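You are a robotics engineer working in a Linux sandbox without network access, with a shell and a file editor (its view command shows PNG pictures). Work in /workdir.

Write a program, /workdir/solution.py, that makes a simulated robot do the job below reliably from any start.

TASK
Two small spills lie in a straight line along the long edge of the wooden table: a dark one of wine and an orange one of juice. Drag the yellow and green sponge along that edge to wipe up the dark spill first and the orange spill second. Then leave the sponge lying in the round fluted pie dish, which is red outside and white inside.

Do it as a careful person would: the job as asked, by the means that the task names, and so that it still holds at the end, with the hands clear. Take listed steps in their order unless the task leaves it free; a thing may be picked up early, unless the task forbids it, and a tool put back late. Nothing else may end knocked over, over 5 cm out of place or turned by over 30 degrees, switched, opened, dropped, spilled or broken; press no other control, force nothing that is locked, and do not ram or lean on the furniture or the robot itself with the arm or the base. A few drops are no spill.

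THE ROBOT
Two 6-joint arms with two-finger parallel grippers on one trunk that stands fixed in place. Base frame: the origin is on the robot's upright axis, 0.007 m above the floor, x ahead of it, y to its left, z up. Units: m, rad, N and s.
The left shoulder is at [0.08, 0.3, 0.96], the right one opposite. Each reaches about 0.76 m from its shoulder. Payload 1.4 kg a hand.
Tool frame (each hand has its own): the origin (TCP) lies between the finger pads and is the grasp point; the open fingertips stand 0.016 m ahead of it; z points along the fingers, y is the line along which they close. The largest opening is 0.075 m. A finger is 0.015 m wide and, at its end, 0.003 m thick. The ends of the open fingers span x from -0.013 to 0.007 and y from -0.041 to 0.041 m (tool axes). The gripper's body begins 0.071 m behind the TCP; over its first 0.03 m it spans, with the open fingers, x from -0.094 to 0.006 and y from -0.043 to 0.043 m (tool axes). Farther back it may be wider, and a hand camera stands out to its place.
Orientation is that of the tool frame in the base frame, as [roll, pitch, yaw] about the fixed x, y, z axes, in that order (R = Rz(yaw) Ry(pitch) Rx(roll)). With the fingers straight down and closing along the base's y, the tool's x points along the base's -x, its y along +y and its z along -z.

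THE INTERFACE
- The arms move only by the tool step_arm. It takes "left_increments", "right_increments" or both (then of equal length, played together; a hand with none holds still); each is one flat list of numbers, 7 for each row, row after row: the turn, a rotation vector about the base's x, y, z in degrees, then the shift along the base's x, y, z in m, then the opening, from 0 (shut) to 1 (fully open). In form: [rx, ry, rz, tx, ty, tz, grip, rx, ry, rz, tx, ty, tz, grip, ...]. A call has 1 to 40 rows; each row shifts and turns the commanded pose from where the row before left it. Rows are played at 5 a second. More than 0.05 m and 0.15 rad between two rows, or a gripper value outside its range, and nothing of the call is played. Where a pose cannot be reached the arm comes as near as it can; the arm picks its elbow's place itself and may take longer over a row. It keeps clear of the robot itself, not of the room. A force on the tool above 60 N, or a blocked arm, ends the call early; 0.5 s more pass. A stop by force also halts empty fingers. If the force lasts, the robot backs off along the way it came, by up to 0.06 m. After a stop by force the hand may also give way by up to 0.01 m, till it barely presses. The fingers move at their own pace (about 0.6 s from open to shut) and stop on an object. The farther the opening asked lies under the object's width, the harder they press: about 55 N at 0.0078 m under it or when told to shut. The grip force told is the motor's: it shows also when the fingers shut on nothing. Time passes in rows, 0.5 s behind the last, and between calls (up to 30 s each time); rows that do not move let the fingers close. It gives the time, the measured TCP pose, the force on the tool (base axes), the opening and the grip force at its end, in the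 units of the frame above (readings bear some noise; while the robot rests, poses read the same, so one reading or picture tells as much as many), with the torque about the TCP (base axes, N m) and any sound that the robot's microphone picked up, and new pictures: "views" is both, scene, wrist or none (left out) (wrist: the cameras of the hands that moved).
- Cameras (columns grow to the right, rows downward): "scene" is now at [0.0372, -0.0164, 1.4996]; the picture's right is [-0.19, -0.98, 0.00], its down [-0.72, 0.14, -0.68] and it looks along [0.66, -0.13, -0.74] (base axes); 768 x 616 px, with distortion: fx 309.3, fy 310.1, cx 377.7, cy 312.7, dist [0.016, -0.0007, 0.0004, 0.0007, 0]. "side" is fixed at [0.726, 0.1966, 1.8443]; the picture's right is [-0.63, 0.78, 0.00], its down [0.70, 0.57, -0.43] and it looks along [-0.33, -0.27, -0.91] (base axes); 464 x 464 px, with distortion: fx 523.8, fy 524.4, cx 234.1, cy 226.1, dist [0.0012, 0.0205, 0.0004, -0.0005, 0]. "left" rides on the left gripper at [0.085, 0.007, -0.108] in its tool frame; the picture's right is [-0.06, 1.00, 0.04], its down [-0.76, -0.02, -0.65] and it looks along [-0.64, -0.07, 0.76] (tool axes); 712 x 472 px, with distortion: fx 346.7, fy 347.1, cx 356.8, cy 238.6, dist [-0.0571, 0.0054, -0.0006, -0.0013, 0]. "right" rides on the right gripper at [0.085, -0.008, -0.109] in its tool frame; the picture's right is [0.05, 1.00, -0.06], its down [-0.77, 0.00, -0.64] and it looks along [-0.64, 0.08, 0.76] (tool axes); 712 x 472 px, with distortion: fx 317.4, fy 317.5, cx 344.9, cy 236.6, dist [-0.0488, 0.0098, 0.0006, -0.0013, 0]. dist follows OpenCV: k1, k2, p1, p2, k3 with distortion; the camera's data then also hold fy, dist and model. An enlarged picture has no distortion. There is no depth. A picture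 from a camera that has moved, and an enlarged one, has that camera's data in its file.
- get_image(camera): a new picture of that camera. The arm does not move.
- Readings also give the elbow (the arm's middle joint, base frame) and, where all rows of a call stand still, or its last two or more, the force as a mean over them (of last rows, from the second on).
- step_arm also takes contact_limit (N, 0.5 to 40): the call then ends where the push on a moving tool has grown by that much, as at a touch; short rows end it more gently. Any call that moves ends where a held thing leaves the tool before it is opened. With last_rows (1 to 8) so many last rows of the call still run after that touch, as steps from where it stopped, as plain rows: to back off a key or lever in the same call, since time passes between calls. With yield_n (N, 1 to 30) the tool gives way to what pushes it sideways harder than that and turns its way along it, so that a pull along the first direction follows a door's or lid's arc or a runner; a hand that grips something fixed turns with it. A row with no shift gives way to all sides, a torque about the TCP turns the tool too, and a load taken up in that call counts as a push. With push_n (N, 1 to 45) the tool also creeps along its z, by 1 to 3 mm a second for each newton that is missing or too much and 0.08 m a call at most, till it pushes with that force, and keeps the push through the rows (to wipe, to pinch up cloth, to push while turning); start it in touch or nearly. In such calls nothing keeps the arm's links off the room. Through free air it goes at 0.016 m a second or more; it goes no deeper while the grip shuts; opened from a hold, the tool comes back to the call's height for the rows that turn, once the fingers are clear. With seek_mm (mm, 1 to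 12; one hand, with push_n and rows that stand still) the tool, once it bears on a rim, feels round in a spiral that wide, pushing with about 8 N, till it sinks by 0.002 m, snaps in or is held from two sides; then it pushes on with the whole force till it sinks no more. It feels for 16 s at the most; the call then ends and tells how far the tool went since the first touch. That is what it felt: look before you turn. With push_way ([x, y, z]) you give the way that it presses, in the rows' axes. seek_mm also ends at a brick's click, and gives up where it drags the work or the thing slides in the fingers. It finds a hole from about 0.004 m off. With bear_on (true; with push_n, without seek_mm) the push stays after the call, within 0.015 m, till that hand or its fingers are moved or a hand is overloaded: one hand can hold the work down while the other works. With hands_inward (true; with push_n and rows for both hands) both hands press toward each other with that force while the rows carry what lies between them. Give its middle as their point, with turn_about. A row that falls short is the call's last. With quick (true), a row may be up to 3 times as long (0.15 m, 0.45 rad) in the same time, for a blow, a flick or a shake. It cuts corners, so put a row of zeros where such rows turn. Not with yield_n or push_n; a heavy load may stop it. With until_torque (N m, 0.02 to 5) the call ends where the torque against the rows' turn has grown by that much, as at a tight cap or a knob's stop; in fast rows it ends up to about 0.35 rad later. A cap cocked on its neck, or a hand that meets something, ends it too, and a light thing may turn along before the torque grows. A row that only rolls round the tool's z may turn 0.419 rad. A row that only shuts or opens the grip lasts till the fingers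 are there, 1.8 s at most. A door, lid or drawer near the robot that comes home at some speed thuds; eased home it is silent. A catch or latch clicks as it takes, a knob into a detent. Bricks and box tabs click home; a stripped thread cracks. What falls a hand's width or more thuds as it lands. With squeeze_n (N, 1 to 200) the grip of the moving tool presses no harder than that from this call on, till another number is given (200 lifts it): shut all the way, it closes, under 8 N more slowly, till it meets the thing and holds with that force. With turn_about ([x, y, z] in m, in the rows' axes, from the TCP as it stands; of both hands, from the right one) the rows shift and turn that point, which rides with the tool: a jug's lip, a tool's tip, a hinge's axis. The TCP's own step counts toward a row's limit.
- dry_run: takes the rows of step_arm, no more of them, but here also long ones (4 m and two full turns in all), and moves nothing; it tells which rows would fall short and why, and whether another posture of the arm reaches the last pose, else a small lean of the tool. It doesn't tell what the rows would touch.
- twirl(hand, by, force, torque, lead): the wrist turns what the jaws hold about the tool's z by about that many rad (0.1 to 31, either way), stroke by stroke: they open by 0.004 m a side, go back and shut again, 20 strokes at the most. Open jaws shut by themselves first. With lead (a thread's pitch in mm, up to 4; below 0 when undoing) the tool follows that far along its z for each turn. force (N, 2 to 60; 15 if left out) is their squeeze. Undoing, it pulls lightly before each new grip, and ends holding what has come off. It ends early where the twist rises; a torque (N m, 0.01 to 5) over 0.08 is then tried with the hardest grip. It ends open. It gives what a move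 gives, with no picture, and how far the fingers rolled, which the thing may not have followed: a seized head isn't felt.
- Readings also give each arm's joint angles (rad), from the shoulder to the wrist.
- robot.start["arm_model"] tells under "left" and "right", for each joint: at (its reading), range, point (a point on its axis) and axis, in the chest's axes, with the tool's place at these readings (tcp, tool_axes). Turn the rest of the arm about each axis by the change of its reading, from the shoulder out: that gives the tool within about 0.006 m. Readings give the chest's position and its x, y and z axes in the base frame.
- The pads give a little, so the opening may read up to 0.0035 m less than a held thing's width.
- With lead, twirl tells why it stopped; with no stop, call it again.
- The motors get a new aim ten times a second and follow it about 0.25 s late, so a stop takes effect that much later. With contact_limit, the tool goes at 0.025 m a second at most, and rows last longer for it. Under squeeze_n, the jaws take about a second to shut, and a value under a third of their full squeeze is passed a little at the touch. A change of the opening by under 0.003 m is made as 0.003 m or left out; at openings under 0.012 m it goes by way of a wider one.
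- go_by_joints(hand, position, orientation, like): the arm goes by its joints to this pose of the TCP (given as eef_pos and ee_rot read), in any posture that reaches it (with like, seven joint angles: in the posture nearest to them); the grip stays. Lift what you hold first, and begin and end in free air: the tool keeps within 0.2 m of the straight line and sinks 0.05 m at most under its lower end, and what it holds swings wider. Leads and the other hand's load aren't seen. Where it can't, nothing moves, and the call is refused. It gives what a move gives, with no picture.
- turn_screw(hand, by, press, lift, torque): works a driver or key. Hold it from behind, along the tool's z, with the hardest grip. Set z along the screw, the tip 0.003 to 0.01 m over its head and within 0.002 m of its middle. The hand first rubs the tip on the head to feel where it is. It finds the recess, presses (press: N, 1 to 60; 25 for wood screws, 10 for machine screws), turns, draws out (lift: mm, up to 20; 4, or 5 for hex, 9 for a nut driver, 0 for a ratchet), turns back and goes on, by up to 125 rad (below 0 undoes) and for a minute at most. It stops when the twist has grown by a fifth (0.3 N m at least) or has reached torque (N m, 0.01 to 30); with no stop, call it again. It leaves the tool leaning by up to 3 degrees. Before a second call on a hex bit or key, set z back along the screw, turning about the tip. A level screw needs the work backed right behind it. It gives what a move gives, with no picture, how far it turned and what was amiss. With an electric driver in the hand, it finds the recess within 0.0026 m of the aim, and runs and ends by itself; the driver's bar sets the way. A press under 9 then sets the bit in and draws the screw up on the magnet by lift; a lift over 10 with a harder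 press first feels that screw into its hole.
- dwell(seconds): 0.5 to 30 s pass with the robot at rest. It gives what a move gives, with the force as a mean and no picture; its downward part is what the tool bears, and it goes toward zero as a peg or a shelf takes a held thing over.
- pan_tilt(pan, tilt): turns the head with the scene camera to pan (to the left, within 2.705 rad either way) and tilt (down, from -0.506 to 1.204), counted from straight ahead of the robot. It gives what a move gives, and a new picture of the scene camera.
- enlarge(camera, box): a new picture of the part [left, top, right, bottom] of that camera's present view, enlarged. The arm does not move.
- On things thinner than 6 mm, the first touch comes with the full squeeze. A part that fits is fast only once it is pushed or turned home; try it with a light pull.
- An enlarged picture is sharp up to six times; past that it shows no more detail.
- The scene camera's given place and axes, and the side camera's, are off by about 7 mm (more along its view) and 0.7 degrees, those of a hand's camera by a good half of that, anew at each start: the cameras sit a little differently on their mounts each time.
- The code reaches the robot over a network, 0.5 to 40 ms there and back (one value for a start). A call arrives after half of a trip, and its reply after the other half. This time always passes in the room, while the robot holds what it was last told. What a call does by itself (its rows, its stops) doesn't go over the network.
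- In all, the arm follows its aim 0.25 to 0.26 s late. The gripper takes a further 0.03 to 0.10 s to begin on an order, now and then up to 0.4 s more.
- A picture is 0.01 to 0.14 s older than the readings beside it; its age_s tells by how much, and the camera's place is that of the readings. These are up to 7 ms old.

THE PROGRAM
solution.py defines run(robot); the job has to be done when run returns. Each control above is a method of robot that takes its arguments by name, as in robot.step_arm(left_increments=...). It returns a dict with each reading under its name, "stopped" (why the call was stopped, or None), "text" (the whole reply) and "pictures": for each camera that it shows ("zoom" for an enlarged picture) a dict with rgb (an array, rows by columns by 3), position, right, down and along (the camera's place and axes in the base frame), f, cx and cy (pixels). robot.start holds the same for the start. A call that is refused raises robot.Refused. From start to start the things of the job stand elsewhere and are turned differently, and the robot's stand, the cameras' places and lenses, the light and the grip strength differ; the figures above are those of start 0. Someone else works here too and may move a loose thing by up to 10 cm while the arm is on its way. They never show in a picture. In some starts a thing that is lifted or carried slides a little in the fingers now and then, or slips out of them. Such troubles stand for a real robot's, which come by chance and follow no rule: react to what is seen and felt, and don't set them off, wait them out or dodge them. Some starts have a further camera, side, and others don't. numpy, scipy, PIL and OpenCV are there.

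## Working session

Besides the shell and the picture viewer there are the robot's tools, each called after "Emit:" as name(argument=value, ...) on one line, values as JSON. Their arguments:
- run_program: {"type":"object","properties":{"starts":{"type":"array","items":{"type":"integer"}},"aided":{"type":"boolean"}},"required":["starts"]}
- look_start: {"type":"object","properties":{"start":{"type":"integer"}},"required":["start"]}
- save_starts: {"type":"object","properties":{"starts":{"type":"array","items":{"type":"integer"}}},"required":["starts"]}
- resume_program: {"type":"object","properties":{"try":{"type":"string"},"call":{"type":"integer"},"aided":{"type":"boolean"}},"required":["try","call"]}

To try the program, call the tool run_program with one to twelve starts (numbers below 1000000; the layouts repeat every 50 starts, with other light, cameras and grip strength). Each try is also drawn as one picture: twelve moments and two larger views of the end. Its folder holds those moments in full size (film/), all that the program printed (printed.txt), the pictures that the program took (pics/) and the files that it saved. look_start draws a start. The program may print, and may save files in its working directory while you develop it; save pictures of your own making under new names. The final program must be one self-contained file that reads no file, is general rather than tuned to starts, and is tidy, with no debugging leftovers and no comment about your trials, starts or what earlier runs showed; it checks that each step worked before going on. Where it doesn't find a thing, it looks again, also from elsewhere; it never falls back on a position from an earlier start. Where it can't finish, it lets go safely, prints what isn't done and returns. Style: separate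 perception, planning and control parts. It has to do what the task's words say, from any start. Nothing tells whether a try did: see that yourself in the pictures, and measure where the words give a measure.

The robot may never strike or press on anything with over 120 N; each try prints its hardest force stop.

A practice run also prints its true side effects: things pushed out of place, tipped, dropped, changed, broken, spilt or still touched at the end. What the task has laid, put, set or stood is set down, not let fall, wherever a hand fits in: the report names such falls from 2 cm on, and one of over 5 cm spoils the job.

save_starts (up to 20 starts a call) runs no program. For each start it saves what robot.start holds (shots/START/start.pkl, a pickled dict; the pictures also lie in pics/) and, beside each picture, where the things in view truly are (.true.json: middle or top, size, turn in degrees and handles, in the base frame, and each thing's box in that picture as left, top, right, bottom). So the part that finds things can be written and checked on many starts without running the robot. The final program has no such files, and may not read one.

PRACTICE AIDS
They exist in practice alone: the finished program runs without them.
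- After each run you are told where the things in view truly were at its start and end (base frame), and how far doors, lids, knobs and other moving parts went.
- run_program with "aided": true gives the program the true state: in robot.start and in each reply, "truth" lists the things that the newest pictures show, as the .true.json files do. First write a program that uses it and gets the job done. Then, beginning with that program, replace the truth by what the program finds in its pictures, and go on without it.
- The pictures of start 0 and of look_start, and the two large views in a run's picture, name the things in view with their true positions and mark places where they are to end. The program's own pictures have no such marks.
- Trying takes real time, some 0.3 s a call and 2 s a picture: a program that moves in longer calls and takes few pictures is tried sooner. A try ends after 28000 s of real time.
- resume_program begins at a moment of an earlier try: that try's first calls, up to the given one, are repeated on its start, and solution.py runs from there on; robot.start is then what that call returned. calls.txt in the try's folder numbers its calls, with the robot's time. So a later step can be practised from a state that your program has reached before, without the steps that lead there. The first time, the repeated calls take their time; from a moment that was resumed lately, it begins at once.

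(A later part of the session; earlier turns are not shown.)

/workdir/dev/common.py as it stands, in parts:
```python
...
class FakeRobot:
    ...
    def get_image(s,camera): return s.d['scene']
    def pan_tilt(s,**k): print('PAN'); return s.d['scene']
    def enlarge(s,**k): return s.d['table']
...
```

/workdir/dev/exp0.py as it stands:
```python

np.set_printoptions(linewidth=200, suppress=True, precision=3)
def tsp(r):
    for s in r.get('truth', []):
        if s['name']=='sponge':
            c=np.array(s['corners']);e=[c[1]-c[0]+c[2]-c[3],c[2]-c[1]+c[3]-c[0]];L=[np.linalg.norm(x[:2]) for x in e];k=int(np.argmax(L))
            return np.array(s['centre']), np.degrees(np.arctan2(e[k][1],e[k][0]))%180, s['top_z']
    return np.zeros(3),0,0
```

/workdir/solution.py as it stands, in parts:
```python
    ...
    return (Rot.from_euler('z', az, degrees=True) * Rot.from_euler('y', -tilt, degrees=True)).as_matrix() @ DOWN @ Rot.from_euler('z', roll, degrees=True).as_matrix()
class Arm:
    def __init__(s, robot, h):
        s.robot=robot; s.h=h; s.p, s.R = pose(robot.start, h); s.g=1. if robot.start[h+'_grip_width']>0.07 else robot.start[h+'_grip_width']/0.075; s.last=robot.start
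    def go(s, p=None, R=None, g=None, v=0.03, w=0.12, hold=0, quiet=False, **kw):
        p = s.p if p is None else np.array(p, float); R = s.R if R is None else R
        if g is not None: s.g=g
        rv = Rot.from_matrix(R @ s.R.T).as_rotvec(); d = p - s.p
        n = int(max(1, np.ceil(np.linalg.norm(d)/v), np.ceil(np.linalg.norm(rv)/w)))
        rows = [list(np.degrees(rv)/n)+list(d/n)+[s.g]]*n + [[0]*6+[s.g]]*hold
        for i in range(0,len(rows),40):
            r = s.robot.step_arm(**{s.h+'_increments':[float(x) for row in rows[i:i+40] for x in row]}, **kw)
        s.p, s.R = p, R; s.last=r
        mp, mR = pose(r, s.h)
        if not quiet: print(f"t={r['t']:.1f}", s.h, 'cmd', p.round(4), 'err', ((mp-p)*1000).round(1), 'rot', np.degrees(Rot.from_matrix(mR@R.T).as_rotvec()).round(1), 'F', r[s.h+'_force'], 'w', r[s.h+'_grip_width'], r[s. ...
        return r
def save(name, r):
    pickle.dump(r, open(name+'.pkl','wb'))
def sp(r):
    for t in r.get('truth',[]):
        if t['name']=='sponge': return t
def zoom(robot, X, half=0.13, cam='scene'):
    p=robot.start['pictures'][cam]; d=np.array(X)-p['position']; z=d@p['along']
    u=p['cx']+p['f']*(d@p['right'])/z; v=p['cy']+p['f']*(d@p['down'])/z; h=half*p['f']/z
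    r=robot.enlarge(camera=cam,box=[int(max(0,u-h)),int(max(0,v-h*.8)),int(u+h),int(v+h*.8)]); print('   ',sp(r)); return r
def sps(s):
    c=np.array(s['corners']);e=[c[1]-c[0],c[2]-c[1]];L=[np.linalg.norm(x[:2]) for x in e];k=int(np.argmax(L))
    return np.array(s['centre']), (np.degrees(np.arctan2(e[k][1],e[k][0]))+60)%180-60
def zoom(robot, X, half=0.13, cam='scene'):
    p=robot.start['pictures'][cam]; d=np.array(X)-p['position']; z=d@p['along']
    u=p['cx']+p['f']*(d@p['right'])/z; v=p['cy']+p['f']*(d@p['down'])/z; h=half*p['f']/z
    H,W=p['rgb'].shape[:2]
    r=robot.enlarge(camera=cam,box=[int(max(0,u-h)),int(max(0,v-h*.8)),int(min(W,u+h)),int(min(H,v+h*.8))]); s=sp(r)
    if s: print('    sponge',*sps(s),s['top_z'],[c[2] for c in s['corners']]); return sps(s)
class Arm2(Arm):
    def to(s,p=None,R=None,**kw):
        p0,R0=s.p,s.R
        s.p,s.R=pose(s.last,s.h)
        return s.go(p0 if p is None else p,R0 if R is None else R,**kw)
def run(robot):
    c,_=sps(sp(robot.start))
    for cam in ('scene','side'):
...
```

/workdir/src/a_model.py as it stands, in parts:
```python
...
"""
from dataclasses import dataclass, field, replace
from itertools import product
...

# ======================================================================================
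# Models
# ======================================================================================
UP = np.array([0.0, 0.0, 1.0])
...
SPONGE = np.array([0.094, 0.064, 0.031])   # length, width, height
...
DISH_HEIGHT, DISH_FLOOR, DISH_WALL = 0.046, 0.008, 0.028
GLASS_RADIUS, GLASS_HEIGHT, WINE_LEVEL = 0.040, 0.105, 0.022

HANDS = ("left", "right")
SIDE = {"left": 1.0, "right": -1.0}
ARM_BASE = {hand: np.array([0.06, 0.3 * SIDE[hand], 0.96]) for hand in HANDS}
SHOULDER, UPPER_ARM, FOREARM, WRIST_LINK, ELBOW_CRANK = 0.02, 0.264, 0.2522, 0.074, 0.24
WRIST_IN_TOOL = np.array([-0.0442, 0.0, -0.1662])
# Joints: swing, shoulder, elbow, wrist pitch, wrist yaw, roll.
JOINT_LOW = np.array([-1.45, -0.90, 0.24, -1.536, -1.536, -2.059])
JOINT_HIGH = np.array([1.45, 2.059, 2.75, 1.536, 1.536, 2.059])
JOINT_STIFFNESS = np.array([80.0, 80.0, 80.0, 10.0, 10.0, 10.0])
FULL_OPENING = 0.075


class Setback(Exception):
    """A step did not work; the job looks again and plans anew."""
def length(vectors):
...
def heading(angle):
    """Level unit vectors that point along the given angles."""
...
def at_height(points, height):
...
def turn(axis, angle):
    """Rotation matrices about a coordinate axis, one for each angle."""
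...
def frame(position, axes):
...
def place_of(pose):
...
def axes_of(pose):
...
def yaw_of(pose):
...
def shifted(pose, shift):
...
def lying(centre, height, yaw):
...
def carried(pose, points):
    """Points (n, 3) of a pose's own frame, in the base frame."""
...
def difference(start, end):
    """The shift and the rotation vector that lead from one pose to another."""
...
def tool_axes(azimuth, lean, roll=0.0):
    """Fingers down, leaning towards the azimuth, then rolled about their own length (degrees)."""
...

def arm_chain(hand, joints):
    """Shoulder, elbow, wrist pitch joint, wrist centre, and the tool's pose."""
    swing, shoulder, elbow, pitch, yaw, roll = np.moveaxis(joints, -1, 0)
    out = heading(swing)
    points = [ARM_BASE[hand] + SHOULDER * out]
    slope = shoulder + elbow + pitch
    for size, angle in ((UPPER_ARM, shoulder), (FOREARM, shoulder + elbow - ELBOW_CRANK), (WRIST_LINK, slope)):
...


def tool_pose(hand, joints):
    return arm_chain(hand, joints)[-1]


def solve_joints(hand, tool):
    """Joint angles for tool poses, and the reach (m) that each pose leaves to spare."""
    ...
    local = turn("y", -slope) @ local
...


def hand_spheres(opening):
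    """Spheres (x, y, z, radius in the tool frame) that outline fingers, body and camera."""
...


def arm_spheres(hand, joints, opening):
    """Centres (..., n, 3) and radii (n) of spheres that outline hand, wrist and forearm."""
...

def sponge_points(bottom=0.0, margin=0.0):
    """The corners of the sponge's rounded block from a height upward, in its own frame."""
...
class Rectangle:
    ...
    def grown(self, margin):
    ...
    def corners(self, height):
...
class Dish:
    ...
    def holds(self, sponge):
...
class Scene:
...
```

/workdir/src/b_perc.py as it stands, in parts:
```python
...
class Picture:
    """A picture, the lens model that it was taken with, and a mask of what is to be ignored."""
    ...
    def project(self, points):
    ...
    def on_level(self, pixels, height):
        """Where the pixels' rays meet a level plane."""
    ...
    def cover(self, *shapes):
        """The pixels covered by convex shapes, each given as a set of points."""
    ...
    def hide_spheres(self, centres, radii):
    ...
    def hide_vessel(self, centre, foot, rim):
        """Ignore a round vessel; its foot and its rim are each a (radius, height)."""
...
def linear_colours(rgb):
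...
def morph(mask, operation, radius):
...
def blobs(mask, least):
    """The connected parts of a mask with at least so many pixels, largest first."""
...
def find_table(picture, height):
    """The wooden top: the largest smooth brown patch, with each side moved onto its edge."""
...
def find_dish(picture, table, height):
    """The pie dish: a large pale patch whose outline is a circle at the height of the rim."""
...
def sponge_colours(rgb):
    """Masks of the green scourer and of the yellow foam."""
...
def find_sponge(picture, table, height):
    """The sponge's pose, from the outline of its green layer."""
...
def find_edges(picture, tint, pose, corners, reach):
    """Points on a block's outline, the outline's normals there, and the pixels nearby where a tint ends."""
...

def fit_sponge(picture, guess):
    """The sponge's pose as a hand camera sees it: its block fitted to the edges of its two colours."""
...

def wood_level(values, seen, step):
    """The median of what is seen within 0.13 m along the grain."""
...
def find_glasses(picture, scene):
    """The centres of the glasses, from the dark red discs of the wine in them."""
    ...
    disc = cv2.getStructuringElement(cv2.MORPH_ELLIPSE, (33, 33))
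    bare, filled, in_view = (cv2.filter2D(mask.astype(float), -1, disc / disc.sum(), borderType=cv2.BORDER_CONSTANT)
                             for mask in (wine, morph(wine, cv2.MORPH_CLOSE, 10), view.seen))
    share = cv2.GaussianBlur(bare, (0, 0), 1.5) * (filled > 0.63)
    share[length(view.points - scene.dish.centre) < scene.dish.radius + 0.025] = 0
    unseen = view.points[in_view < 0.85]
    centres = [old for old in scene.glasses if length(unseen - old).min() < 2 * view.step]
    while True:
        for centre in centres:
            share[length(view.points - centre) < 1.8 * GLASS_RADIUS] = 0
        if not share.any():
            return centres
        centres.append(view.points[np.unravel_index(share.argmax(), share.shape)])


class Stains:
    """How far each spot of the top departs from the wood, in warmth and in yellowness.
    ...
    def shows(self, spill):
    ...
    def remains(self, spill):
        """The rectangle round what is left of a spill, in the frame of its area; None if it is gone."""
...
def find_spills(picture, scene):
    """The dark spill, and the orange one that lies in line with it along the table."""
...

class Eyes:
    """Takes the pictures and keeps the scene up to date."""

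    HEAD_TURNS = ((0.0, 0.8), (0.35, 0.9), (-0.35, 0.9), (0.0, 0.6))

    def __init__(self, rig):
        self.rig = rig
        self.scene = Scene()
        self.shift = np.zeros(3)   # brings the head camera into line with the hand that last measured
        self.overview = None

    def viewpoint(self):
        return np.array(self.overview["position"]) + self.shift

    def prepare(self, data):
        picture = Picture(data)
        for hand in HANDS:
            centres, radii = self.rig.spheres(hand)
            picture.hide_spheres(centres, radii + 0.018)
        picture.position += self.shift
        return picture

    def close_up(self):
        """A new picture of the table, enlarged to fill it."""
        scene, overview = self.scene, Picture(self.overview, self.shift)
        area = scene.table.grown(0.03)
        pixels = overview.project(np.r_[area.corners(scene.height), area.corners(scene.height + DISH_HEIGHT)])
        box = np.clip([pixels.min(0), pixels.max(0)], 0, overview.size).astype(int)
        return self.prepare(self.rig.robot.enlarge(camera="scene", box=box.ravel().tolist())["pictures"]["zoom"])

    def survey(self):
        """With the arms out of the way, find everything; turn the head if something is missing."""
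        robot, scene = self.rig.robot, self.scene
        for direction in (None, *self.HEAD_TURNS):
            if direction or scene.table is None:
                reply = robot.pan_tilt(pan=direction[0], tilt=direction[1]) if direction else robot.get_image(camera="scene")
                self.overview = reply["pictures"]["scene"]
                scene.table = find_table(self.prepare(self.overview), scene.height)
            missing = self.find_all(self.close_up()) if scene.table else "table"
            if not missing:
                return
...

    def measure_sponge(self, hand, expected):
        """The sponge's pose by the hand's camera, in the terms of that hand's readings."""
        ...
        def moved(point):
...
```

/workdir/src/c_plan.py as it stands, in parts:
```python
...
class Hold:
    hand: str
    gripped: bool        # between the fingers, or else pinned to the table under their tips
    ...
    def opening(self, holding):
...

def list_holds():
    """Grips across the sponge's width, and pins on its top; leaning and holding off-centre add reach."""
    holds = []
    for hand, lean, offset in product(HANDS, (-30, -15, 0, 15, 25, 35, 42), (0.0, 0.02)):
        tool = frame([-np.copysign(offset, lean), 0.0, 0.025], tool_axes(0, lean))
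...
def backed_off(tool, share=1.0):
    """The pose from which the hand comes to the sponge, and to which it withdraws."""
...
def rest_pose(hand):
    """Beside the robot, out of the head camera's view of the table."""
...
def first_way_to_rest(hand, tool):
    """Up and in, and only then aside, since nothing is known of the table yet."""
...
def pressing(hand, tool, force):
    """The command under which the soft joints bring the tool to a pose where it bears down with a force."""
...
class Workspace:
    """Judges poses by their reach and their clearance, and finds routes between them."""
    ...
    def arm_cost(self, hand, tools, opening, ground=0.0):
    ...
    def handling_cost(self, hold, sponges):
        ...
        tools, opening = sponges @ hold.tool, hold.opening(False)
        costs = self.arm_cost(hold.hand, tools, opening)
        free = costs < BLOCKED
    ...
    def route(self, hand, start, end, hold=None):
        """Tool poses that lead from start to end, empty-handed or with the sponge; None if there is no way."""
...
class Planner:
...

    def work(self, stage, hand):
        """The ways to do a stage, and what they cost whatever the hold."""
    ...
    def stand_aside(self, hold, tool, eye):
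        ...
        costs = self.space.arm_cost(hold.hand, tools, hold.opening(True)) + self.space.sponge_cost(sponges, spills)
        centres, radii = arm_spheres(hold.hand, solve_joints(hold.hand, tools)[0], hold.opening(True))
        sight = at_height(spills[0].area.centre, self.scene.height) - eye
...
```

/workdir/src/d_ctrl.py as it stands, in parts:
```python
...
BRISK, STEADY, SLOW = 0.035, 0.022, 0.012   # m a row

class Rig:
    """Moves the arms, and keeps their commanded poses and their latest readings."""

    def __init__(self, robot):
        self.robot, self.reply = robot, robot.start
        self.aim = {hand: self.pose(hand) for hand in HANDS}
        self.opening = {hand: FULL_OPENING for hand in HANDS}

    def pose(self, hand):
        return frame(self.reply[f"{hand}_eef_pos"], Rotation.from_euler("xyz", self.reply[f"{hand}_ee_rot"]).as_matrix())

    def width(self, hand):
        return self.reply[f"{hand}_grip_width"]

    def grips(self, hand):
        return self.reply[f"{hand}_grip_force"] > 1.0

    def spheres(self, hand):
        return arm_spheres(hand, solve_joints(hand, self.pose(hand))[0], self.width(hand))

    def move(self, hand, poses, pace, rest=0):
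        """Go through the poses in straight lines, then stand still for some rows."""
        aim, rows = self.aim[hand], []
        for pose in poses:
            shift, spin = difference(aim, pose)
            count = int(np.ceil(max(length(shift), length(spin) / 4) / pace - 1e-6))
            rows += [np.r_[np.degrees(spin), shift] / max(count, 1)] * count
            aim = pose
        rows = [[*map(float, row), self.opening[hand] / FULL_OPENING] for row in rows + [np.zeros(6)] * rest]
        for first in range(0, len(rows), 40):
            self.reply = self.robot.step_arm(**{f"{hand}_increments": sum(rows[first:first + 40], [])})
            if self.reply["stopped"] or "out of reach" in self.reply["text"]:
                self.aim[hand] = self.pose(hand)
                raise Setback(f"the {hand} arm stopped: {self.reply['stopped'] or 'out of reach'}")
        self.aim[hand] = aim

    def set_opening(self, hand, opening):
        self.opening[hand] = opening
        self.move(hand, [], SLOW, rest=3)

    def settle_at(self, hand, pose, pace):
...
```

```bash
cd /workdir && python - <<'E'
s=open('src/a_model.py').read()
s=s.replace('''HANDS = ("left", "right")
SIDE = {"left": 1.0, "right": -1.0}
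ARM_BASE = {hand: np.array([0.06, 0.3 * SIDE[hand], 0.96]) for hand in HANDS}
''','')
s=s.replace('''WRIST_IN_TOOL = np.array([-0.0442, 0.0, -0.1662])
''','''WRIST_IN_TOOL = np.array([-0.0442, 0.0, -0.1662])
CAMERA_IN_TOOL = np.array([0.085, 0.0, -0.108])
FINGERTIP, FULL_OPENING = 0.016, 0.075
''').replace("FULL_OPENING = 0.075\n\n\nclass","\n\nclass")
a=s.index('def arm_chain'); b=s.index('def hand_spheres'); c=s.index('def arm_spheres'); d=s.index('def sponge_points')
arm='''class Arm:
    """The kinematics of one arm, placed in the head camera's map."""

    def __init__(self, name, side):
        self.name, self.side = name, side
        self.error = np.zeros(3)   # where the hand reads, less where it is in the map

    @property
    def base(self):
        return np.array([0.06, 0.3 * self.side, 0.96]) - self.error

    def chain(self, joints):
        """Shoulder, elbow, wrist pitch joint, wrist centre, and the tool's pose."""
        swing, shoulder, elbow, pitch, yaw, roll = np.moveaxis(joints, -1, 0)
        out = heading(swing)
        points = [self.base + SHOULDER * out]
        slope = shoulder + elbow + pitch
        for size, angle in ((UPPER_ARM, shoulder), (FOREARM, shoulder + elbow - ELBOW_CRANK), (WRIST_LINK, slope)):
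            points.append(points[-1] + size * (np.sin(angle)[..., None] * out + np.cos(angle)[..., None] * UP))
        axes = turn("z", swing) @ turn("y", slope) @ turn("x", -yaw) @ turn("z", roll)
        return (*points, frame(points[-1] - axes @ WRIST_IN_TOOL, axes))

    def tool(self, joints):
        return self.chain(joints)[-1]

    def solve(self, tool):
        """Joint angles for tool poses, and the reach (m) that each pose leaves to spare."""
        wrist = place_of(tool) + axes_of(tool) @ WRIST_IN_TOOL - self.base
        swing = np.arctan2(wrist[..., 1], wrist[..., 0])
        local = turn("z", -swing) @ axes_of(tool)
        slope = np.arctan2(local[..., 0, 2], local[..., 2, 2]) % (2 * np.pi)
        yaw = np.arcsin(np.clip(local[..., 1, 2], -1, 1))
        local = turn("y", -slope) @ local
        roll = np.arctan2(-local[..., 0, 1], local[..., 0, 0])
        out = length(wrist[..., :2]) - SHOULDER - WRIST_LINK * np.sin(slope)
        rise = wrist[..., 2] - WRIST_LINK * np.cos(slope)
        span = np.hypot(out, rise)
        bend = np.arccos(np.clip((span ** 2 - UPPER_ARM ** 2 - FOREARM ** 2) / (2 * UPPER_ARM * FOREARM), -1, 1))
        shoulder = np.arctan2(out, rise) - np.arctan2(FOREARM * np.sin(bend), UPPER_ARM + FOREARM * np.cos(bend))
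        elbow = bend + ELBOW_CRANK
        joints = np.stack([swing, shoulder, elbow, slope - shoulder - elbow, yaw, roll], -1)
        play = np.minimum(joints - JOINT_LOW, JOINT_HIGH - joints)
        play[..., 2] = JOINT_HIGH[2] - elbow
        return joints, np.minimum(UPPER_ARM + FOREARM - span, 0.15 * play.min(-1))

    def spheres(self, joints, opening):
        """Centres (..., n, 3) and radii (n) of spheres that outline hand, wrist and forearm."""
        _, elbow, pitch, wrist, tool = self.chain(joints)
        motor = np.cross(wrist - pitch, heading(joints[..., 0] + np.pi / 2)) / WRIST_LINK
        links = [wrist, wrist + 0.055 * motor, (wrist + pitch) / 2]
        links += [pitch + share * (elbow - pitch) for share in np.linspace(0, 1, 6)]
        spheres = hand_spheres(opening)
        return (np.concatenate([carried(tool, spheres[:, :3]), np.stack(links, -2)], -2),
                np.r_[spheres[:, 3], [0.04] * len(links)])


'''
s=s[:a]+s[b:c]+arm+s[d:]
open('src/a_model.py','w').write(s)

s=open('src/b_perc.py').read()
s=s.replace('''    bare, filled, in_view = (cv2.filter2D(mask.astype(float), -1, disc / disc.sum(), borderType=cv2.BORDER_CONSTANT)
                             for mask in (wine, morph(wine, cv2.MORPH_CLOSE, 10), view.seen))''','''    bare, filled = (cv2.filter2D(mask.astype(float), -1, disc / disc.sum(), borderType=cv2.BORDER_CONSTANT)
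                    for mask in (wine, morph(wine, cv2.MORPH_CLOSE, 10)))''')
s=s.replace('''    unseen = view.points[in_view < 0.85]
    centres = [old for old in scene.glasses if length(unseen - old).min() < 2 * view.step]
    while True:
        for centre in centres:
            share[length(view.points - centre) < 1.8 * GLASS_RADIUS] = 0
        if not share.any():
            return centres
        centres.append(view.points[np.unravel_index(share.argmax(), share.shape)])
''','''    centres = []
    while share.any():
        centres.append(view.points[np.unravel_index(share.argmax(), share.shape)])
        share[length(view.points - centres[-1]) < 1.8 * GLASS_RADIUS] = 0
    return centres
''')
a=s.index('class Eyes')
s=s[:a]+'''class Eyes:
    """Takes the pictures and keeps the scene up to date."""

    HEAD_TURNS = ((0.0, 0.8), (0.35, 0.9), (-0.35, 0.9), (0.0, 0.6))

    def __init__(self, rig):
        self.rig = rig
        self.scene = Scene()
        self.overview = None

    def prepare(self, data):
        picture = Picture(data)
        for arm in self.rig.arms:
            centres, radii = arm.spheres(arm.solve(self.rig.pose(arm))[0], self.rig.width(arm))
            picture.hide_spheres(centres, radii + 0.018)
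        return picture

    def close_up(self):
        """A new picture of the table, enlarged to fill it."""
        scene, area = self.scene, self.scene.table.grown(0.03)
        pixels = self.overview.project(np.r_[area.corners(scene.height), area.corners(scene.height + DISH_HEIGHT)])
        box = np.clip([pixels.min(0), pixels.max(0)], 0, self.overview.size).astype(int)
        return self.prepare(self.rig.robot.enlarge(camera="scene", box=box.ravel().tolist())["pictures"]["zoom"])

    def survey(self):
        """With the arms out of the way, find everything; turn the head if something is missing."""
        robot, scene = self.rig.robot, self.scene
        for direction in (None, *self.HEAD_TURNS):
            if direction or scene.table is None:
                reply = robot.pan_tilt(pan=direction[0], tilt=direction[1]) if direction else robot.get_image(camera="scene")
                self.overview = self.prepare(reply["pictures"]["scene"])
                scene.table = find_table(self.overview, scene.height)
            missing = self.find_all(self.close_up()) if scene.table else "table"
            if not missing:
                return
        raise Setback(f"the {missing} could not be found")

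    def find_all(self, picture):
        """Fill in the scene; returns the name of what is missing, if anything."""
        scene = self.scene
        dish = find_dish(picture, scene.table, scene.height)
        if dish is None:
            return "pie dish"
        sponge = find_sponge(picture, scene.table, scene.height)
        if sponge is not None and dish.holds(sponge):
            sponge = find_sponge(picture, scene.table, scene.height + DISH_FLOOR)
        if sponge is None:
            return "sponge"
        scene.dish, scene.sponge = dish, sponge
        picture.hidden |= picture.cover(carried(sponge, sponge_points(margin=0.004)))
        self.update_glasses(picture, clear_view=True)
        if scene.spills is None:
            scene.spills = find_spills(picture, scene)
        else:
            self.update_spills(picture)
        return "spills" if scene.spills is None else None

    def glance(self):
        """Update whatever the arms leave in view; returns the picture."""
        scene, picture = self.scene, self.close_up()
        dish = find_dish(picture, scene.table, scene.height)
        if dish and abs(dish.radius - scene.dish.radius) < 0.006:
            scene.dish = dish
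        self.update_glasses(picture, clear_view=False)
        return picture

    def update_glasses(self, picture, clear_view):
        """A known glass is given up only where it is seen again, or has clearly been moved."""
        scene, dish, top = self.scene, self.scene.dish, self.scene.height

        def is_near(glass, others, reach):
            return any(length(glass - other) < reach for other in others)

        picture.hide_vessel(dish.centre, (dish.radius - 0.01, top), (dish.radius + 0.004, top + DISH_HEIGHT))
        found = [glass for glass in find_glasses(picture, scene) if clear_view or is_near(glass, scene.glasses, 0.12)]
        scene.glasses = found + [glass for glass in scene.glasses if not is_near(glass, found, 0.12 if clear_view else 0.02)]
        for glass in scene.glasses:
            picture.hide_vessel(glass, (GLASS_RADIUS, top), (GLASS_RADIUS + 0.008, top + GLASS_HEIGHT))

    def update_spills(self, picture):
        """See what is left of the spill that is due; returns whether its place is in view."""
        spills = self.scene.spills
        if not spills or not spills[0].wipes:
            return True
        stains = Stains(picture, self.scene, [spill.area for spill in spills])
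        if not stains.shows(spills[0]):
            return False
        spills[0].wet = stains.remains(spills[0])
        if spills[0].wet is None:
            print(f"The {spills.pop(0).name} spill is wiped up.")
        return True

    def measure_sponge(self, arm, expected):
        """The sponge's pose by a hand's camera; None if it does not show near the expected one."""
        picture = Picture(self.rig.robot.get_image(camera=arm.name)["pictures"][arm.name], -arm.error)
        tool, spheres = self.rig.pose(arm), hand_spheres(self.rig.width(arm))
        fingers = spheres[spheres[:, 2] > -0.05]
        picture.hidden |= morph(picture.cover(*(carried(tool, fingers[side * fingers[:, 1] > 0, :3])
                                                for side in (-1, 1))), cv2.MORPH_DILATE, 14)
        seen = fit_sponge(picture, expected)
        if seen is None:
            return None
        # The sponge lies level, so any tilt that shows is an error in the hand's reading.
        tilt = Rotation.from_rotvec(np.cross(axes_of(seen)[:, 2], UP))
        place = place_of(tool) + tilt.apply(place_of(seen) - place_of(tool))
        return lying(place, place[2], yaw_of(seen))
'''
open('src/b_perc.py','w').write(s)

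s=open('src/c_plan.py').read()
import re
s=s.replace('solve_joints(hand, ','arm.solve(').replace('tool_pose(hand, ','arm.tool(').replace('arm_spheres(hand, ','arm.spheres(').replace('ARM_BASE[hand]','arm.base').replace('SIDE[hand]','arm.side')
s=s.replace('arm_spheres(hold.hand, solve_joints(hold.hand, tools)[0],','hold.arm.spheres(hold.arm.solve(tools)[0],').replace('hold.hand','hold.arm').replace('    hand: str','    arm: Arm')
s=re.sub(r'\(hand([,)])',r'(arm\1',s); s=s.replace('self, hand','self, arm').replace('stage, hand','stage, arm').replace('for hand,','for arm,').replace('product(HANDS','product(arms').replace('def list_holds()','def list_holds(arms)')
s=s.replace('{hand: self.work(stage, arm) for hand in HANDS}','{arm: self.work(stage, arm) for arm in {hold.arm for hold in self.holds}}')
open('src/c_plan.py','w').write(s)

s=open('src/d_ctrl.py').read()
a=s.index('class Rig'); b=s.index('# ======================================================================================\n# The job')
s=s[:a]+'''class Rig:
    """Moves the arms, and keeps their commanded poses and their latest readings."""

    def __init__(self, robot):
        self.robot, self.reply = robot, robot.start
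        self.arms = Arm("left", 1.0), Arm("right", -1.0)
        self.command = {arm: self.pose(arm) for arm in self.arms}
        self.opening = {arm: FULL_OPENING for arm in self.arms}

    def pose(self, arm):
        axes = Rotation.from_euler("xyz", self.reply[f"{arm.name}_ee_rot"]).as_matrix()
        return frame(self.reply[f"{arm.name}_eef_pos"] - arm.error, axes)

    def aim(self, arm):
        return shifted(self.command[arm], -arm.error)

    def width(self, arm):
        return self.reply[f"{arm.name}_grip_width"]

    def grips(self, arm):
        return self.reply[f"{arm.name}_grip_force"] > 1.0

    def move(self, arm, poses, pace, rest=0):
        """Go through the poses in straight lines, then stand still for some rows."""
        poses = list(poses)
        while poses or rest:
            aim, rows, legs = self.aim(arm), [], []
            for leg, pose in enumerate(poses):
                shift, spin = difference(aim, pose)
                count = int(np.ceil(max(length(shift), length(spin) / 4) / pace - 1e-6))
                rows += [np.r_[np.degrees(spin), shift] / max(count, 1)] * count
                legs += [leg] * count
                aim = pose
            stop = self.play(arm, rows + [np.zeros(6)] * rest)
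            if stop is None:
                self.command[arm] = shifted(aim, arm.error)
                return
            poses = poses[legs[stop]:] if stop < len(legs) else [aim]

    def play(self, arm, rows):
        """Play the rows; returns the one at which a mere squashing of the sponge stopped them, if any."""
        for first in range(0, len(rows), 40):
            values = [float(value) for row in rows[first:first + 40] for value in (*row, self.opening[arm] / FULL_OPENING)]
            self.reply = self.robot.step_arm(**{f"{arm.name}_increments": values})
            reason = self.reply["stopped"] or ("out of reach" if "out of reach" in self.reply["text"] else None)
            if reason:
                self.command[arm] = shifted(self.pose(arm), arm.error)
                squashed = re.search(r"row (\\d+).*held thing left", reason)
                if squashed and self.grips(arm):
                    return first + int(squashed[1]) - 1
                raise Setback(f"the {arm.name} arm stopped: {reason}")
        return None

    def set_opening(self, arm, opening):
        self.opening[arm] = opening
        self.move(arm, [], SLOW, rest=3)

    def settle_at(self, arm, pose, pace):
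        """Go to a pose, and correct the command until the readings agree with it; returns what is missing."""
        self.move(arm, [pose], pace, rest=1)
        for _ in range(3):
            error = place_of(pose) - place_of(self.pose(arm))
            if length(error) < 0.003:
                break
            self.move(arm, [shifted(self.aim(arm), np.clip(0.8 * error, -0.008, 0.008))], pace, rest=1)
        return place_of(pose) - place_of(self.pose(arm))


'''+s[b:]
open('src/d_ctrl.py','w').write(s)
s=open('src/a_model.py').read().replace('from dataclasses','import re\nfrom dataclasses'); open('src/a_model.py','w').write(s)
E
cat > dev/exp1.py <<'E'
def run(robot):
    rig=Rig(robot); eyes=Eyes(rig); sc=eyes.scene
    for arm in rig.arms: rig.move(arm, first_way_to_rest(arm, rig.pose(arm)), BRISK)
    eyes.survey()
    arm=rig.arms[1]; out=at_height(place_of(sc.sponge)-arm.base,0); D=length(out); out/=D; az=np.degrees(np.arctan2(out[1],out[0]))
    def tool_for(sponge,lean,roll,c=0.0):
        ax=tool_axes(az,lean,roll)
        return frame(place_of(sponge)+SPONGE[2]*UP+c-0.016*ax[:,2]+0.003*ax[:,0],ax)
    W=Workspace(sc)
    opts=[(W.arm_cost(arm,np.array([tool_for(sc.sponge,l,r),backed_off(tool_for(sc.sponge,l,r))]),0).max(),l,r) for l in (55,) for r in (-88,88)]
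    c,lean,roll=min(opts); print('D',round(D,3),'az',round(az),'lean',lean,roll,round(c,1))
    rig.move(arm,W.route(arm,rest_pose(arm),backed_off(tool_for(sc.sponge,lean,roll))),BRISK,rest=2)
    m=eyes.measure_sponge(arm,sc.sponge); rig.opening[arm]=0
    def log():
        r=robot.get_image(camera=arm.name); c,y,top=tsp(r); p=rig.pose(arm); return place_of(p)+0.016*p[:3,2],c,y,top
    for way,off,F in TRIALS:
        # way: 'w' across the width, 'l' along the length; sign: + to the robot's left or inward
        a=yaw_of(m)+(np.pi/2 if way[0]=='w' else 0); u=heading(a); u=u*np.sign(u@[-0.7,0.7,0])*(1 if way[1]=='+' else -1)
        for k in range(2):
            tool=tool_for(m,lean,roll,-off*u)
            rig.settle_at(arm,shifted(tool,0.015*UP),SLOW)
            if k==0:
                m=eyes.measure_sponge(arm,m)
                if m is None: print('lost'); return
        t0,c0,y0,top0=log()
        rig.move(arm,[pressing(arm,tool,F)],SLOW,rest=1); t1,c1,y1,top1=log()
        rig.move(arm,[pressing(arm,shifted(tool,0.07*u),F)],0.01,rest=1); t2,c2,y2,top2=log(); f=rig.reply['right_force']
        rig.move(arm,[shifted(rig.pose(arm),0.04*UP)],SLOW,rest=1); t3,c3,y3,top3=log()
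        print(way,off,F,'dir-az',round((np.degrees(np.arctan2(u[1],u[0]))-az+180)%360-180),'| contact',round(-1000*(t1-place_of(m))@u),'sink',round(1000*(m[2,3]+0.031-t1[2])),round(1000*(m[2,3]+0.031-t2[2])),'| tip moved',round(1000*(t2-t1)@u),'sponge',round(1000*(c3-c0)@u),round(1000*(c3-c0)@np.cross(UP,u)),'yaw',round((y3-y0+90)%180-90),'| top',round(1000*(top1-top0)),round(1000*(top2-top0)),round(1000*(top3-top0)),f)
        if top3-top0>0.01: return
        m=lying(place_of(m)+c3-c0,m[2,3],yaw_of(m)+np.radians((y3-y0+90)%180-90))
TRIALS=[('w+',0.026,2.5),('w-',0.026,2.5),('l+',0.025,2.5),('l-',0.025,2.5),('w+',0.026,6),('w-',0.026,6),('l+',0.0,2.5),('l-',0.0,2.5),('w+',0.034,2.5),('w-',0.034,2.5),('w+',0.015,2.5),('w-',0.015,2.5),('w+',0.0,7),('w-',0.0,7),('w+',0.0,2.5),('w-',0.0,2.5)]
E
cat src/*.py dev/exp0.py dev/exp1.py > solution.py
```

```text
(no output)
```

Emit:
run_program(starts=[32,35,11], aided=true)

```text
start 32: the program ran to its end; ended at 14 s after 8 calls; force stops 0; side effects: sponge was laid on the spill, not wiped over it; picture: runs/016_start32/film.png
truly, at the start (base frame, m): sponge middle [0.544, -0.053, 0.913]; pie dish middle [0.627, 0.152, 0.918], turned -174.0 degrees; wine glass middle [0.515, 0.328, 0.949], turned 58.0 degrees; wine glass middle [0.586, -0.273, 0.949], turned 70.0 degrees
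truly, at the end (base frame, m): sponge middle [0.544, -0.053, 0.913]; pie dish middle [0.627, 0.152, 0.918], turned -174.0 degrees; wine glass middle [0.586, -0.273, 0.949], turned 70.0 degrees; wine glass middle [0.515, 0.328, 0.949], turned 58.0 degrees
D 0.538 az 26 lean 55 -88 0.0
lost

start 35: the program ran to its end; ended at 81 s after 83 calls; force stops 0; side effects: sponge tipped; sponge is still touched; sponge was laid on the spill, not wiped over it; picture: runs/016_start35/film.png
truly, at the start (base frame, m): sponge middle [0.64, -0.093, 0.923]; pie dish middle [0.655, 0.115, 0.93], turned 75.0 degrees; wine glass middle [0.555, 0.352, 0.959], turned 62.0 degrees; wine glass middle [0.593, -0.263, 0.959], turned 66.0 degrees
truly, at the end (base frame, m): sponge middle [0.662, -0.098, 0.932]; pie dish middle [0.655, 0.115, 0.93], turned 75.0 degrees; wine glass middle [0.591, -0.272, 0.959], turned 71.0 degrees; wine glass middle [0.555, 0.352, 0.959], turned 62.0 degrees
D 0.609 az 18 lean 55 88 3.3
w+ 0.026 2.5 dir-az 171 | contact 22 sink 2 3 | tip moved 63 sponge 67 5 yaw -1 | top 3 1 0 [6.4, 0.9, 1.9]
w- 0.026 2.5 dir-az -11 | contact 32 sink 7 7 | tip moved 68 sponge 66 9 yaw 2 | top 1 1 0 [-6.0, -0.1, 3.2]
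l+ 0.025 2.5 dir-az 82 | contact 20 sink 3 3 | tip moved 46 sponge 31 -5 yaw -6 | top 1 3 0 [-6.1, -5.1, 1.7]
l- 0.025 2.5 dir-az -105 | contact 29 sink -2 0 | tip moved 52 sponge 53 -1 yaw 2 | top 1 1 0 [4.6, 3.9, 3.0]
w+ 0.026 6 dir-az 167 | contact 23 sink 9 7 | tip moved 59 sponge 59 7 yaw -4 | top 5 2 0 [5.8, -0.4, 5.3]
w- 0.026 6 dir-az -17 | contact 40 sink 23 33 | tip moved 59 sponge 52 16 yaw 27 | top 17 8 0 [-11.7, -3.0, 7.8]
lost

start 11: the program crashed; ended at 38 s after 36 calls; force stops 0; side effects: sponge was laid on the spill, not wiped over it; picture: runs/016_start11/film.png
truly, at the start (base frame, m): sponge middle [0.735, -0.146, 0.922]; pie dish middle [0.675, 0.07, 0.929], turned -3.0 degrees; wine glass middle [0.581, 0.341, 0.958], turned 128.0 degrees; wine glass middle [0.681, -0.334, 0.958], turned 84.0 degrees
truly, at the end (base frame, m): sponge middle [0.738, -0.154, 0.922]; pie dish middle [0.675, 0.07, 0.929], turned -3.0 degrees; wine glass middle [0.681, -0.334, 0.958], turned 84.0 degrees; wine glass middle [0.581, 0.341, 0.958], turned 128.0 degrees
D 0.689 az 13 lean 55 88 0.7
w+ 0.026 2.5 dir-az 89 | contact 23 sink 3 2 | tip moved 46 sponge 38 -5 yaw -5 | top 3 1 0 [6.9, -1.1, 3.4]
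w- 0.026 2.5 dir-az -95 | contact 27 sink 3 2 | tip moved 50 sponge 46 0 yaw 6 | top 3 1 0 [3.4, 2.7, 2.8]
Traceback (most recent call last):
  File "solution.py", line 1296, in run
    rig.settle_at(arm,shifted(tool,0.015*UP),SLOW)
    ~~~~~~~~~~~~~^^^^^^^^^^^^^^^^^^^^^^^^^^^^^^^^^
  File "solution.py", line 1112, in settle_at
    self.move(arm, [pose], pace, rest=1)
    ~~~~~~~~~^^^^^^^^^^^^^^^^^^^^^^^^^^^
  File "solution.py", line 1086, in move
    stop = self.play(arm, rows + [np.zeros(6)] * rest)
  File "solution.py", line 1103, in play
    raise Setback(f"the {arm.name} arm stopped: {reason}")
<run_path>.Setback: the right arm stopped: out of reach
```

```bash
cd /workdir && python dev/mont.py 2 712 $(ls runs/016_start32/pics/*right.png | tail -2) && sed -i "s/^TRIALS=.*/TRIALS=[('w+',0.018,2.5),('l+',0.0,2.5),('l-',0.0,2.5),('w-',0.012,2.5),('w+',0.012,2.5),('l+',0.0,5),('l-',0.0,5),('w-',0.005,2.5),('w+',0.007,2.5),('w-',0.0,2.5),('w+',0.003,2.5),('w-',-0.005,2.5),('w+',0.0,2.5),('w-',-0.01,2.5)]/" dev/exp1.py && cat src/*.py dev/exp0.py dev/exp1.py > solution.py
```

```text
(no output)
```

View /workdir/m.png

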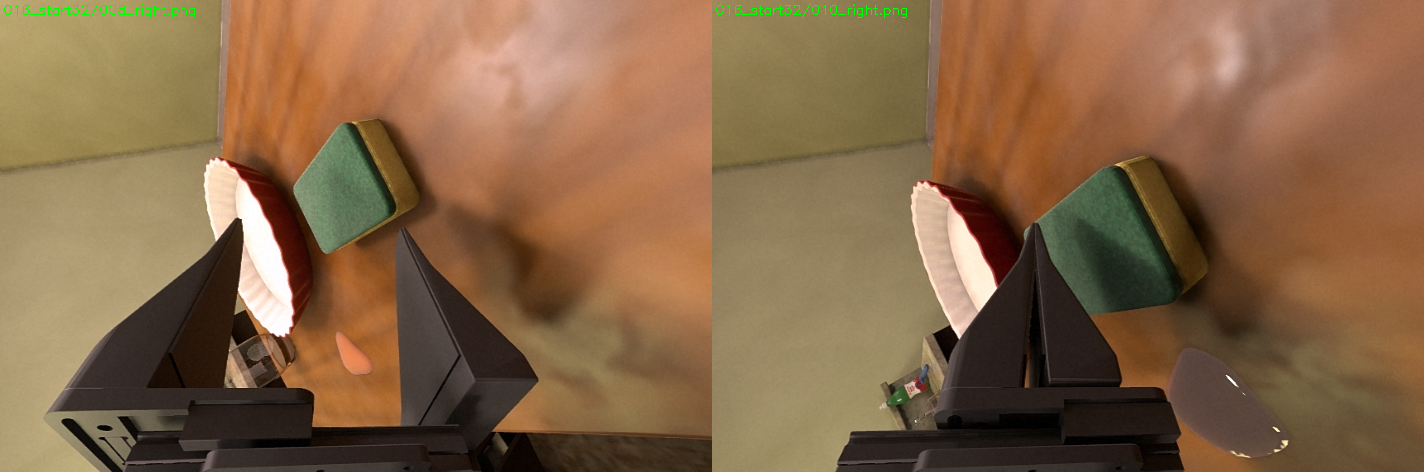

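Emit:
run_program(starts=[32,35,36,85], aided=true)

```text
start 32: the program ran to its end; ended at 40 s after 41 calls; force stops 0; side effects: sponge tipped; picture: runs/017_start32/film.png
truly, at the start (base frame, m): sponge middle [0.544, -0.053, 0.913]; pie dish middle [0.627, 0.152, 0.918], turned -174.0 degrees; wine glass middle [0.515, 0.328, 0.949], turned 58.0 degrees; wine glass middle [0.586, -0.273, 0.949], turned 70.0 degrees
truly, at the end (base frame, m): sponge middle [0.487, -0.051, 0.944]; pie dish middle [0.627, 0.152, 0.918], turned -174.0 degrees; wine glass middle [0.586, -0.273, 0.949], turned 70.0 degrees; wine glass middle [0.515, 0.328, 0.949], turned 58.0 degrees
D 0.538 az 26 lean 55 -88 0.0
w+ 0.018 2.5 dir-az 140 | contact 17 sink 5 6 | tip moved 61 sponge 60 7 yaw -2 | top 1 1 0 [4.6, 1.9, 2.3]
l+ 0.0 2.5 dir-az 48 | contact 5 sink 7 9 | tip moved 62 sponge 56 -10 yaw -6 | top 0 0 0 [-2.0, -5.0, 2.8]
l- 0.0 2.5 dir-az -136 | contact -5 sink 6 26 | tip moved 74 sponge 61 -2 yaw 82 | top 0 63 63 [3.9, 2.6, -2.1]

start 35: the program ran to its end; ended at 132 s after 147 calls; force stops 0; side effects: sponge tipped; picture: runs/017_start35/film.png
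truly, at the start (base frame, m): sponge middle [0.64, -0.093, 0.923]; pie dish middle [0.655, 0.115, 0.93], turned 75.0 degrees; wine glass middle [0.555, 0.352, 0.959], turned 62.0 degrees; wine glass middle [0.593, -0.263, 0.959], turned 66.0 degrees
truly, at the end (base frame, m): sponge middle [0.595, -0.09, 0.939]; pie dish middle [0.655, 0.115, 0.93], turned 75.0 degrees; wine glass middle [0.593, -0.263, 0.959], turned 66.0 degrees; wine glass middle [0.555, 0.352, 0.959], turned 62.0 degrees
D 0.609 az 18 lean 55 88 3.3
w+ 0.018 2.5 dir-az 171 | contact 15 sink 2 3 | tip moved 62 sponge 65 7 yaw 0 | top 1 1 0 [6.4, 1.0, 1.7]
l+ 0.0 2.5 dir-az 81 | contact -4 sink 2 4 | tip moved 57 sponge 54 -5 yaw -1 | top 1 3 0 [-3.1, -3.7, 1.4]
l- 0.0 2.5 dir-az -101 | contact 4 sink 3 3 | tip moved 56 sponge 55 1 yaw 2 | top 2 2 0 [2.8, 3.7, 1.9]
w- 0.012 2.5 dir-az -9 | contact 14 sink 3 4 | tip moved 67 sponge 66 8 yaw 2 | top 1 2 0 [-7.3, -1.9, 3.6]
w+ 0.012 2.5 dir-az 173 | contact 9 sink 3 3 | tip moved 62 sponge 65 1 yaw -1 | top 2 2 0 [6.1, 0.5, 2.2]
l+ 0.0 5 dir-az 82 | contact -4 sink 8 8 | tip moved 45 sponge 45 -7 yaw -3 | top 1 5 0 [-2.8, -4.9, 5.5]
l- 0.0 5 dir-az -101 | contact 3 sink 8 7 | tip moved 45 sponge 44 -3 yaw 3 | top 1 5 0 [5.1, 4.8, 5.7]
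w- 0.005 2.5 dir-az -8 | contact 10 sink 4 4 | tip moved 66 sponge 66 9 yaw 1 | top 1 2 0 [-7.2, -1.3, 2.6]
w+ 0.007 2.5 dir-az 173 | contact 1 sink 2 3 | tip moved 62 sponge 67 3 yaw -1 | top 1 2 0 [5.3, 0.2, 1.3]
w- 0.0 2.5 dir-az -8 | contact 5 sink 3 3 | tip moved 68 sponge 65 7 yaw 2 | top 1 4 0 [-7.1, -1.2, 3.8]
w+ 0.003 2.5 dir-az 175 | contact -4 sink 3 25 | tip moved 74 sponge 51 -1 yaw -4 | top 1 33 33 [2.6, 0.0, -0.2]

start 36: the program ran to its end; ended at 23 s after 20 calls; force stops 0; side effects: sponge was laid on the spill, not wiped over it; picture: runs/017_start36/film.png
truly, at the start (base frame, m): sponge middle [0.56, 0.018, 0.913]; pie dish middle [0.644, 0.221, 0.92], turned 175.0 degrees; wine glass middle [0.479, 0.473, 0.95], turned 42.0 degrees; wine glass middle [0.669, -0.181, 0.95], turned 145.0 degrees
truly, at the end (base frame, m): sponge middle [0.501, 0.022, 0.913]; pie dish middle [0.644, 0.221, 0.92], turned 175.0 degrees; wine glass middle [0.669, -0.181, 0.95], turned 145.0 degrees; wine glass middle [0.479, 0.473, 0.95], turned 42.0 degrees
D 0.589 az 32 lean 55 -88 0.0
w+ 0.018 2.5 dir-az 141 | contact 16 sink 9 9 | tip moved 58 sponge 59 3 yaw -1 | top 1 1 0 [5.0, 2.3, 1.2]
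lost

start 85: the program ran to its end; ended at 157 s after 179 calls; force stops 0; side effects: none; picture: runs/017_start85/film.png
truly, at the start (base frame, m): sponge middle [0.64, -0.093, 0.923]; pie dish middle [0.655, 0.115, 0.93], turned 75.0 degrees; wine glass middle [0.555, 0.352, 0.959], turned 62.0 degrees; wine glass middle [0.593, -0.263, 0.959], turned 66.0 degrees
truly, at the end (base frame, m): sponge middle [0.597, -0.116, 0.923]; pie dish middle [0.655, 0.115, 0.93], turned 75.0 degrees; wine glass middle [0.604, -0.271, 0.959], turned 56.0 degrees; wine glass middle [0.555, 0.352, 0.959], turned 62.0 degrees
D 0.63 az 19 lean 55 88 3.3
w+ 0.018 2.5 dir-az 170 | contact 15 sink 3 5 | tip moved 62 sponge 65 6 yaw -2 | top 3 1 0 [5.7, 0.1, 2.7]
l+ 0.0 2.5 dir-az 78 | contact -3 sink 5 5 | tip moved 56 sponge 54 -6 yaw -2 | top 2 2 0 [-4.2, -3.3, 1.9]
l- 0.0 2.5 dir-az -104 | contact 1 sink 4 5 | tip moved 58 sponge 61 -3 yaw 0 | top 0 3 0 [3.9, 3.0, 2.1]
w- 0.012 2.5 dir-az -14 | contact 17 sink 5 5 | tip moved 64 sponge 64 8 yaw 2 | top 1 2 0 [-5.7, -0.3, 2.6]
w+ 0.012 2.5 dir-az 169 | contact 7 sink 3 4 | tip moved 61 sponge 65 6 yaw -1 | top 2 2 0 [5.9, 0.8, 1.7]
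l+ 0.0 5 dir-az 78 | contact -1 sink 9 9 | tip moved 46 sponge 44 -2 yaw -3 | top 1 3 0 [-2.0, -5.3, 4.1]
l- 0.0 5 dir-az -106 | contact 1 sink 9 8 | tip moved 50 sponge 54 -5 yaw 1 | top 1 7 0 [3.8, 3.8, 4.1]
w- 0.005 2.5 dir-az -15 | contact 11 sink 4 6 | tip moved 66 sponge 63 8 yaw 2 | top 1 2 0 [-7.1, 0.4, 2.3]
w+ 0.007 2.5 dir-az 168 | contact 0 sink 4 5 | tip moved 62 sponge 68 4 yaw -1 | top 1 2 0 [4.4, 0.2, 0.6]
w- 0.0 2.5 dir-az -13 | contact 6 sink 5 4 | tip moved 67 sponge 61 8 yaw 2 | top 1 5 0 [-6.5, -0.6, 2.6]
w+ 0.003 2.5 dir-az 169 | contact -5 sink 4 4 | tip moved 61 sponge 68 5 yaw -1 | top 1 3 0 [6.7, 0.3, 1.2]
w- -0.005 2.5 dir-az -12 | contact 2 sink 4 2 | tip moved 67 sponge 58 6 yaw -3 | top 1 13 0 [-6.6, -1.3, 3.4]
w+ 0.0 2.5 dir-az 164 | contact -6 sink 4 4 | tip moved 62 sponge 68 6 yaw -1 | top 1 4 0 [7.8, 0.6, 1.3]
w- -0.01 2.5 dir-az -16 | contact -1 sink 3 3 | tip moved 69 sponge 47 7 yaw -2 | top 1 17 0 [-7.3, -0.5, 3.1]
```

```bash
cd /workdir && python - <<'E'
s=open('src/b_perc.py').read()
a=s.index('def fit_sponge'); b=s.index('def wood_level')
s=s[:a]+'''def fit_block(picture, layers, guess):
    """How many edge points agree with the best pose near a guess, and that pose."""
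    def pose(x):
        return frame(place_of(guess) + 0.1 * x[:3], Rotation.from_rotvec(x[3:]).as_matrix() @ axes_of(guess))

    def gaps(x):
        return ((picture.project(carried(pose(x), points)) - pixels) * normals).sum(1)

    x = np.zeros(6)
    for reach in (36, 24, 16, 10, 7, 5):
        edges = [find_edges(picture, tint, pose(x), corners, reach) for tint, corners in layers]
        points, normals, pixels = map(np.concatenate, zip(*edges))
        x = optimize.least_squares(lambda x: np.r_[gaps(x), np.repeat(2 * reach * x[3:5], 20), x], x,
                                   loss="cauchy", f_scale=reach / 4, max_nfev=20).x
    return (np.abs(gaps(x)) < 2.0).sum(), pose(x)


def fit_sponge(picture, guess):
    """The sponge's pose as a hand camera sees it: its block fitted to the edges of its two colours."""
    near = picture.cover(carried(guess, sponge_points(margin=0.06))) > picture.hidden
    patches = blobs(sponge_colours(picture.rgb)[0] & near, 400)
    if not patches:
        return None
    foot = place_of(guess)[2]
    centre = picture.on_level(np.argwhere(np.any(patches, 0)).mean(0)[::-1], foot + SPONGE[2] - SCOURER / 2)[0]
    red, green, blue = np.log(np.array(linear_colours(picture.rgb)) + np.float32(0.003))
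    layers = ((green - red, sponge_points(SPONGE[2] - SCOURER)), (2 * green - red - blue, sponge_points()))
    fits = [fit_block(picture, layers, start) for start in (guess, lying(centre, foot, yaw_of(guess)))]
    support, pose = max(fits, key=lambda fit: fit[0])
    return pose if support >= 40 else None


'''+s[b:]
open('src/b_perc.py','w').write(s)
s=open('dev/exp1.py').read()
s=s.replace("        rig.move(arm,[pressing(arm,shifted(tool,0.07*u),F)],0.01,rest=1);","""        if way=='l-':
          for k in range(1,7):
            rig.move(arm,[pressing(arm,shifted(tool,0.01*k*u),F)],0.01); t2,c2,y2,top2=log(); print('   tip',round(1000*(t2-t1)@u),round(1000*(t2-t1)[2]),'sponge',round(1000*(c2-c1)@u),'top',round(1000*(top2-top0)),rig.reply['right_force'])
        rig.move(arm,[pressing(arm,shifted(tool,0.07*u),F)],0.01,rest=1);""")
s=s[:s.index('TRIALS=')]+"TRIALS=[('w+',0.018,2.5),('l+',0.0,2.5),('l-',0.0,2.5)]\n"
open('dev/exp2.py','w').write(s)
E
cat src/*.py dev/exp0.py dev/exp2.py > solution.py; ls runs/017_start32/film;  python dev/mont.py 2 712 $(ls runs/017_start32/pics/*right.png | tail -4)
```

```text
00_0s.png
01_6s.png
02_6s.png
03_6s.png
04_12s.png
05_18s.png
06_18s.png
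07_23s.png
08_30s.png
09_36s.png
10_36s.png
11_40s.png
```

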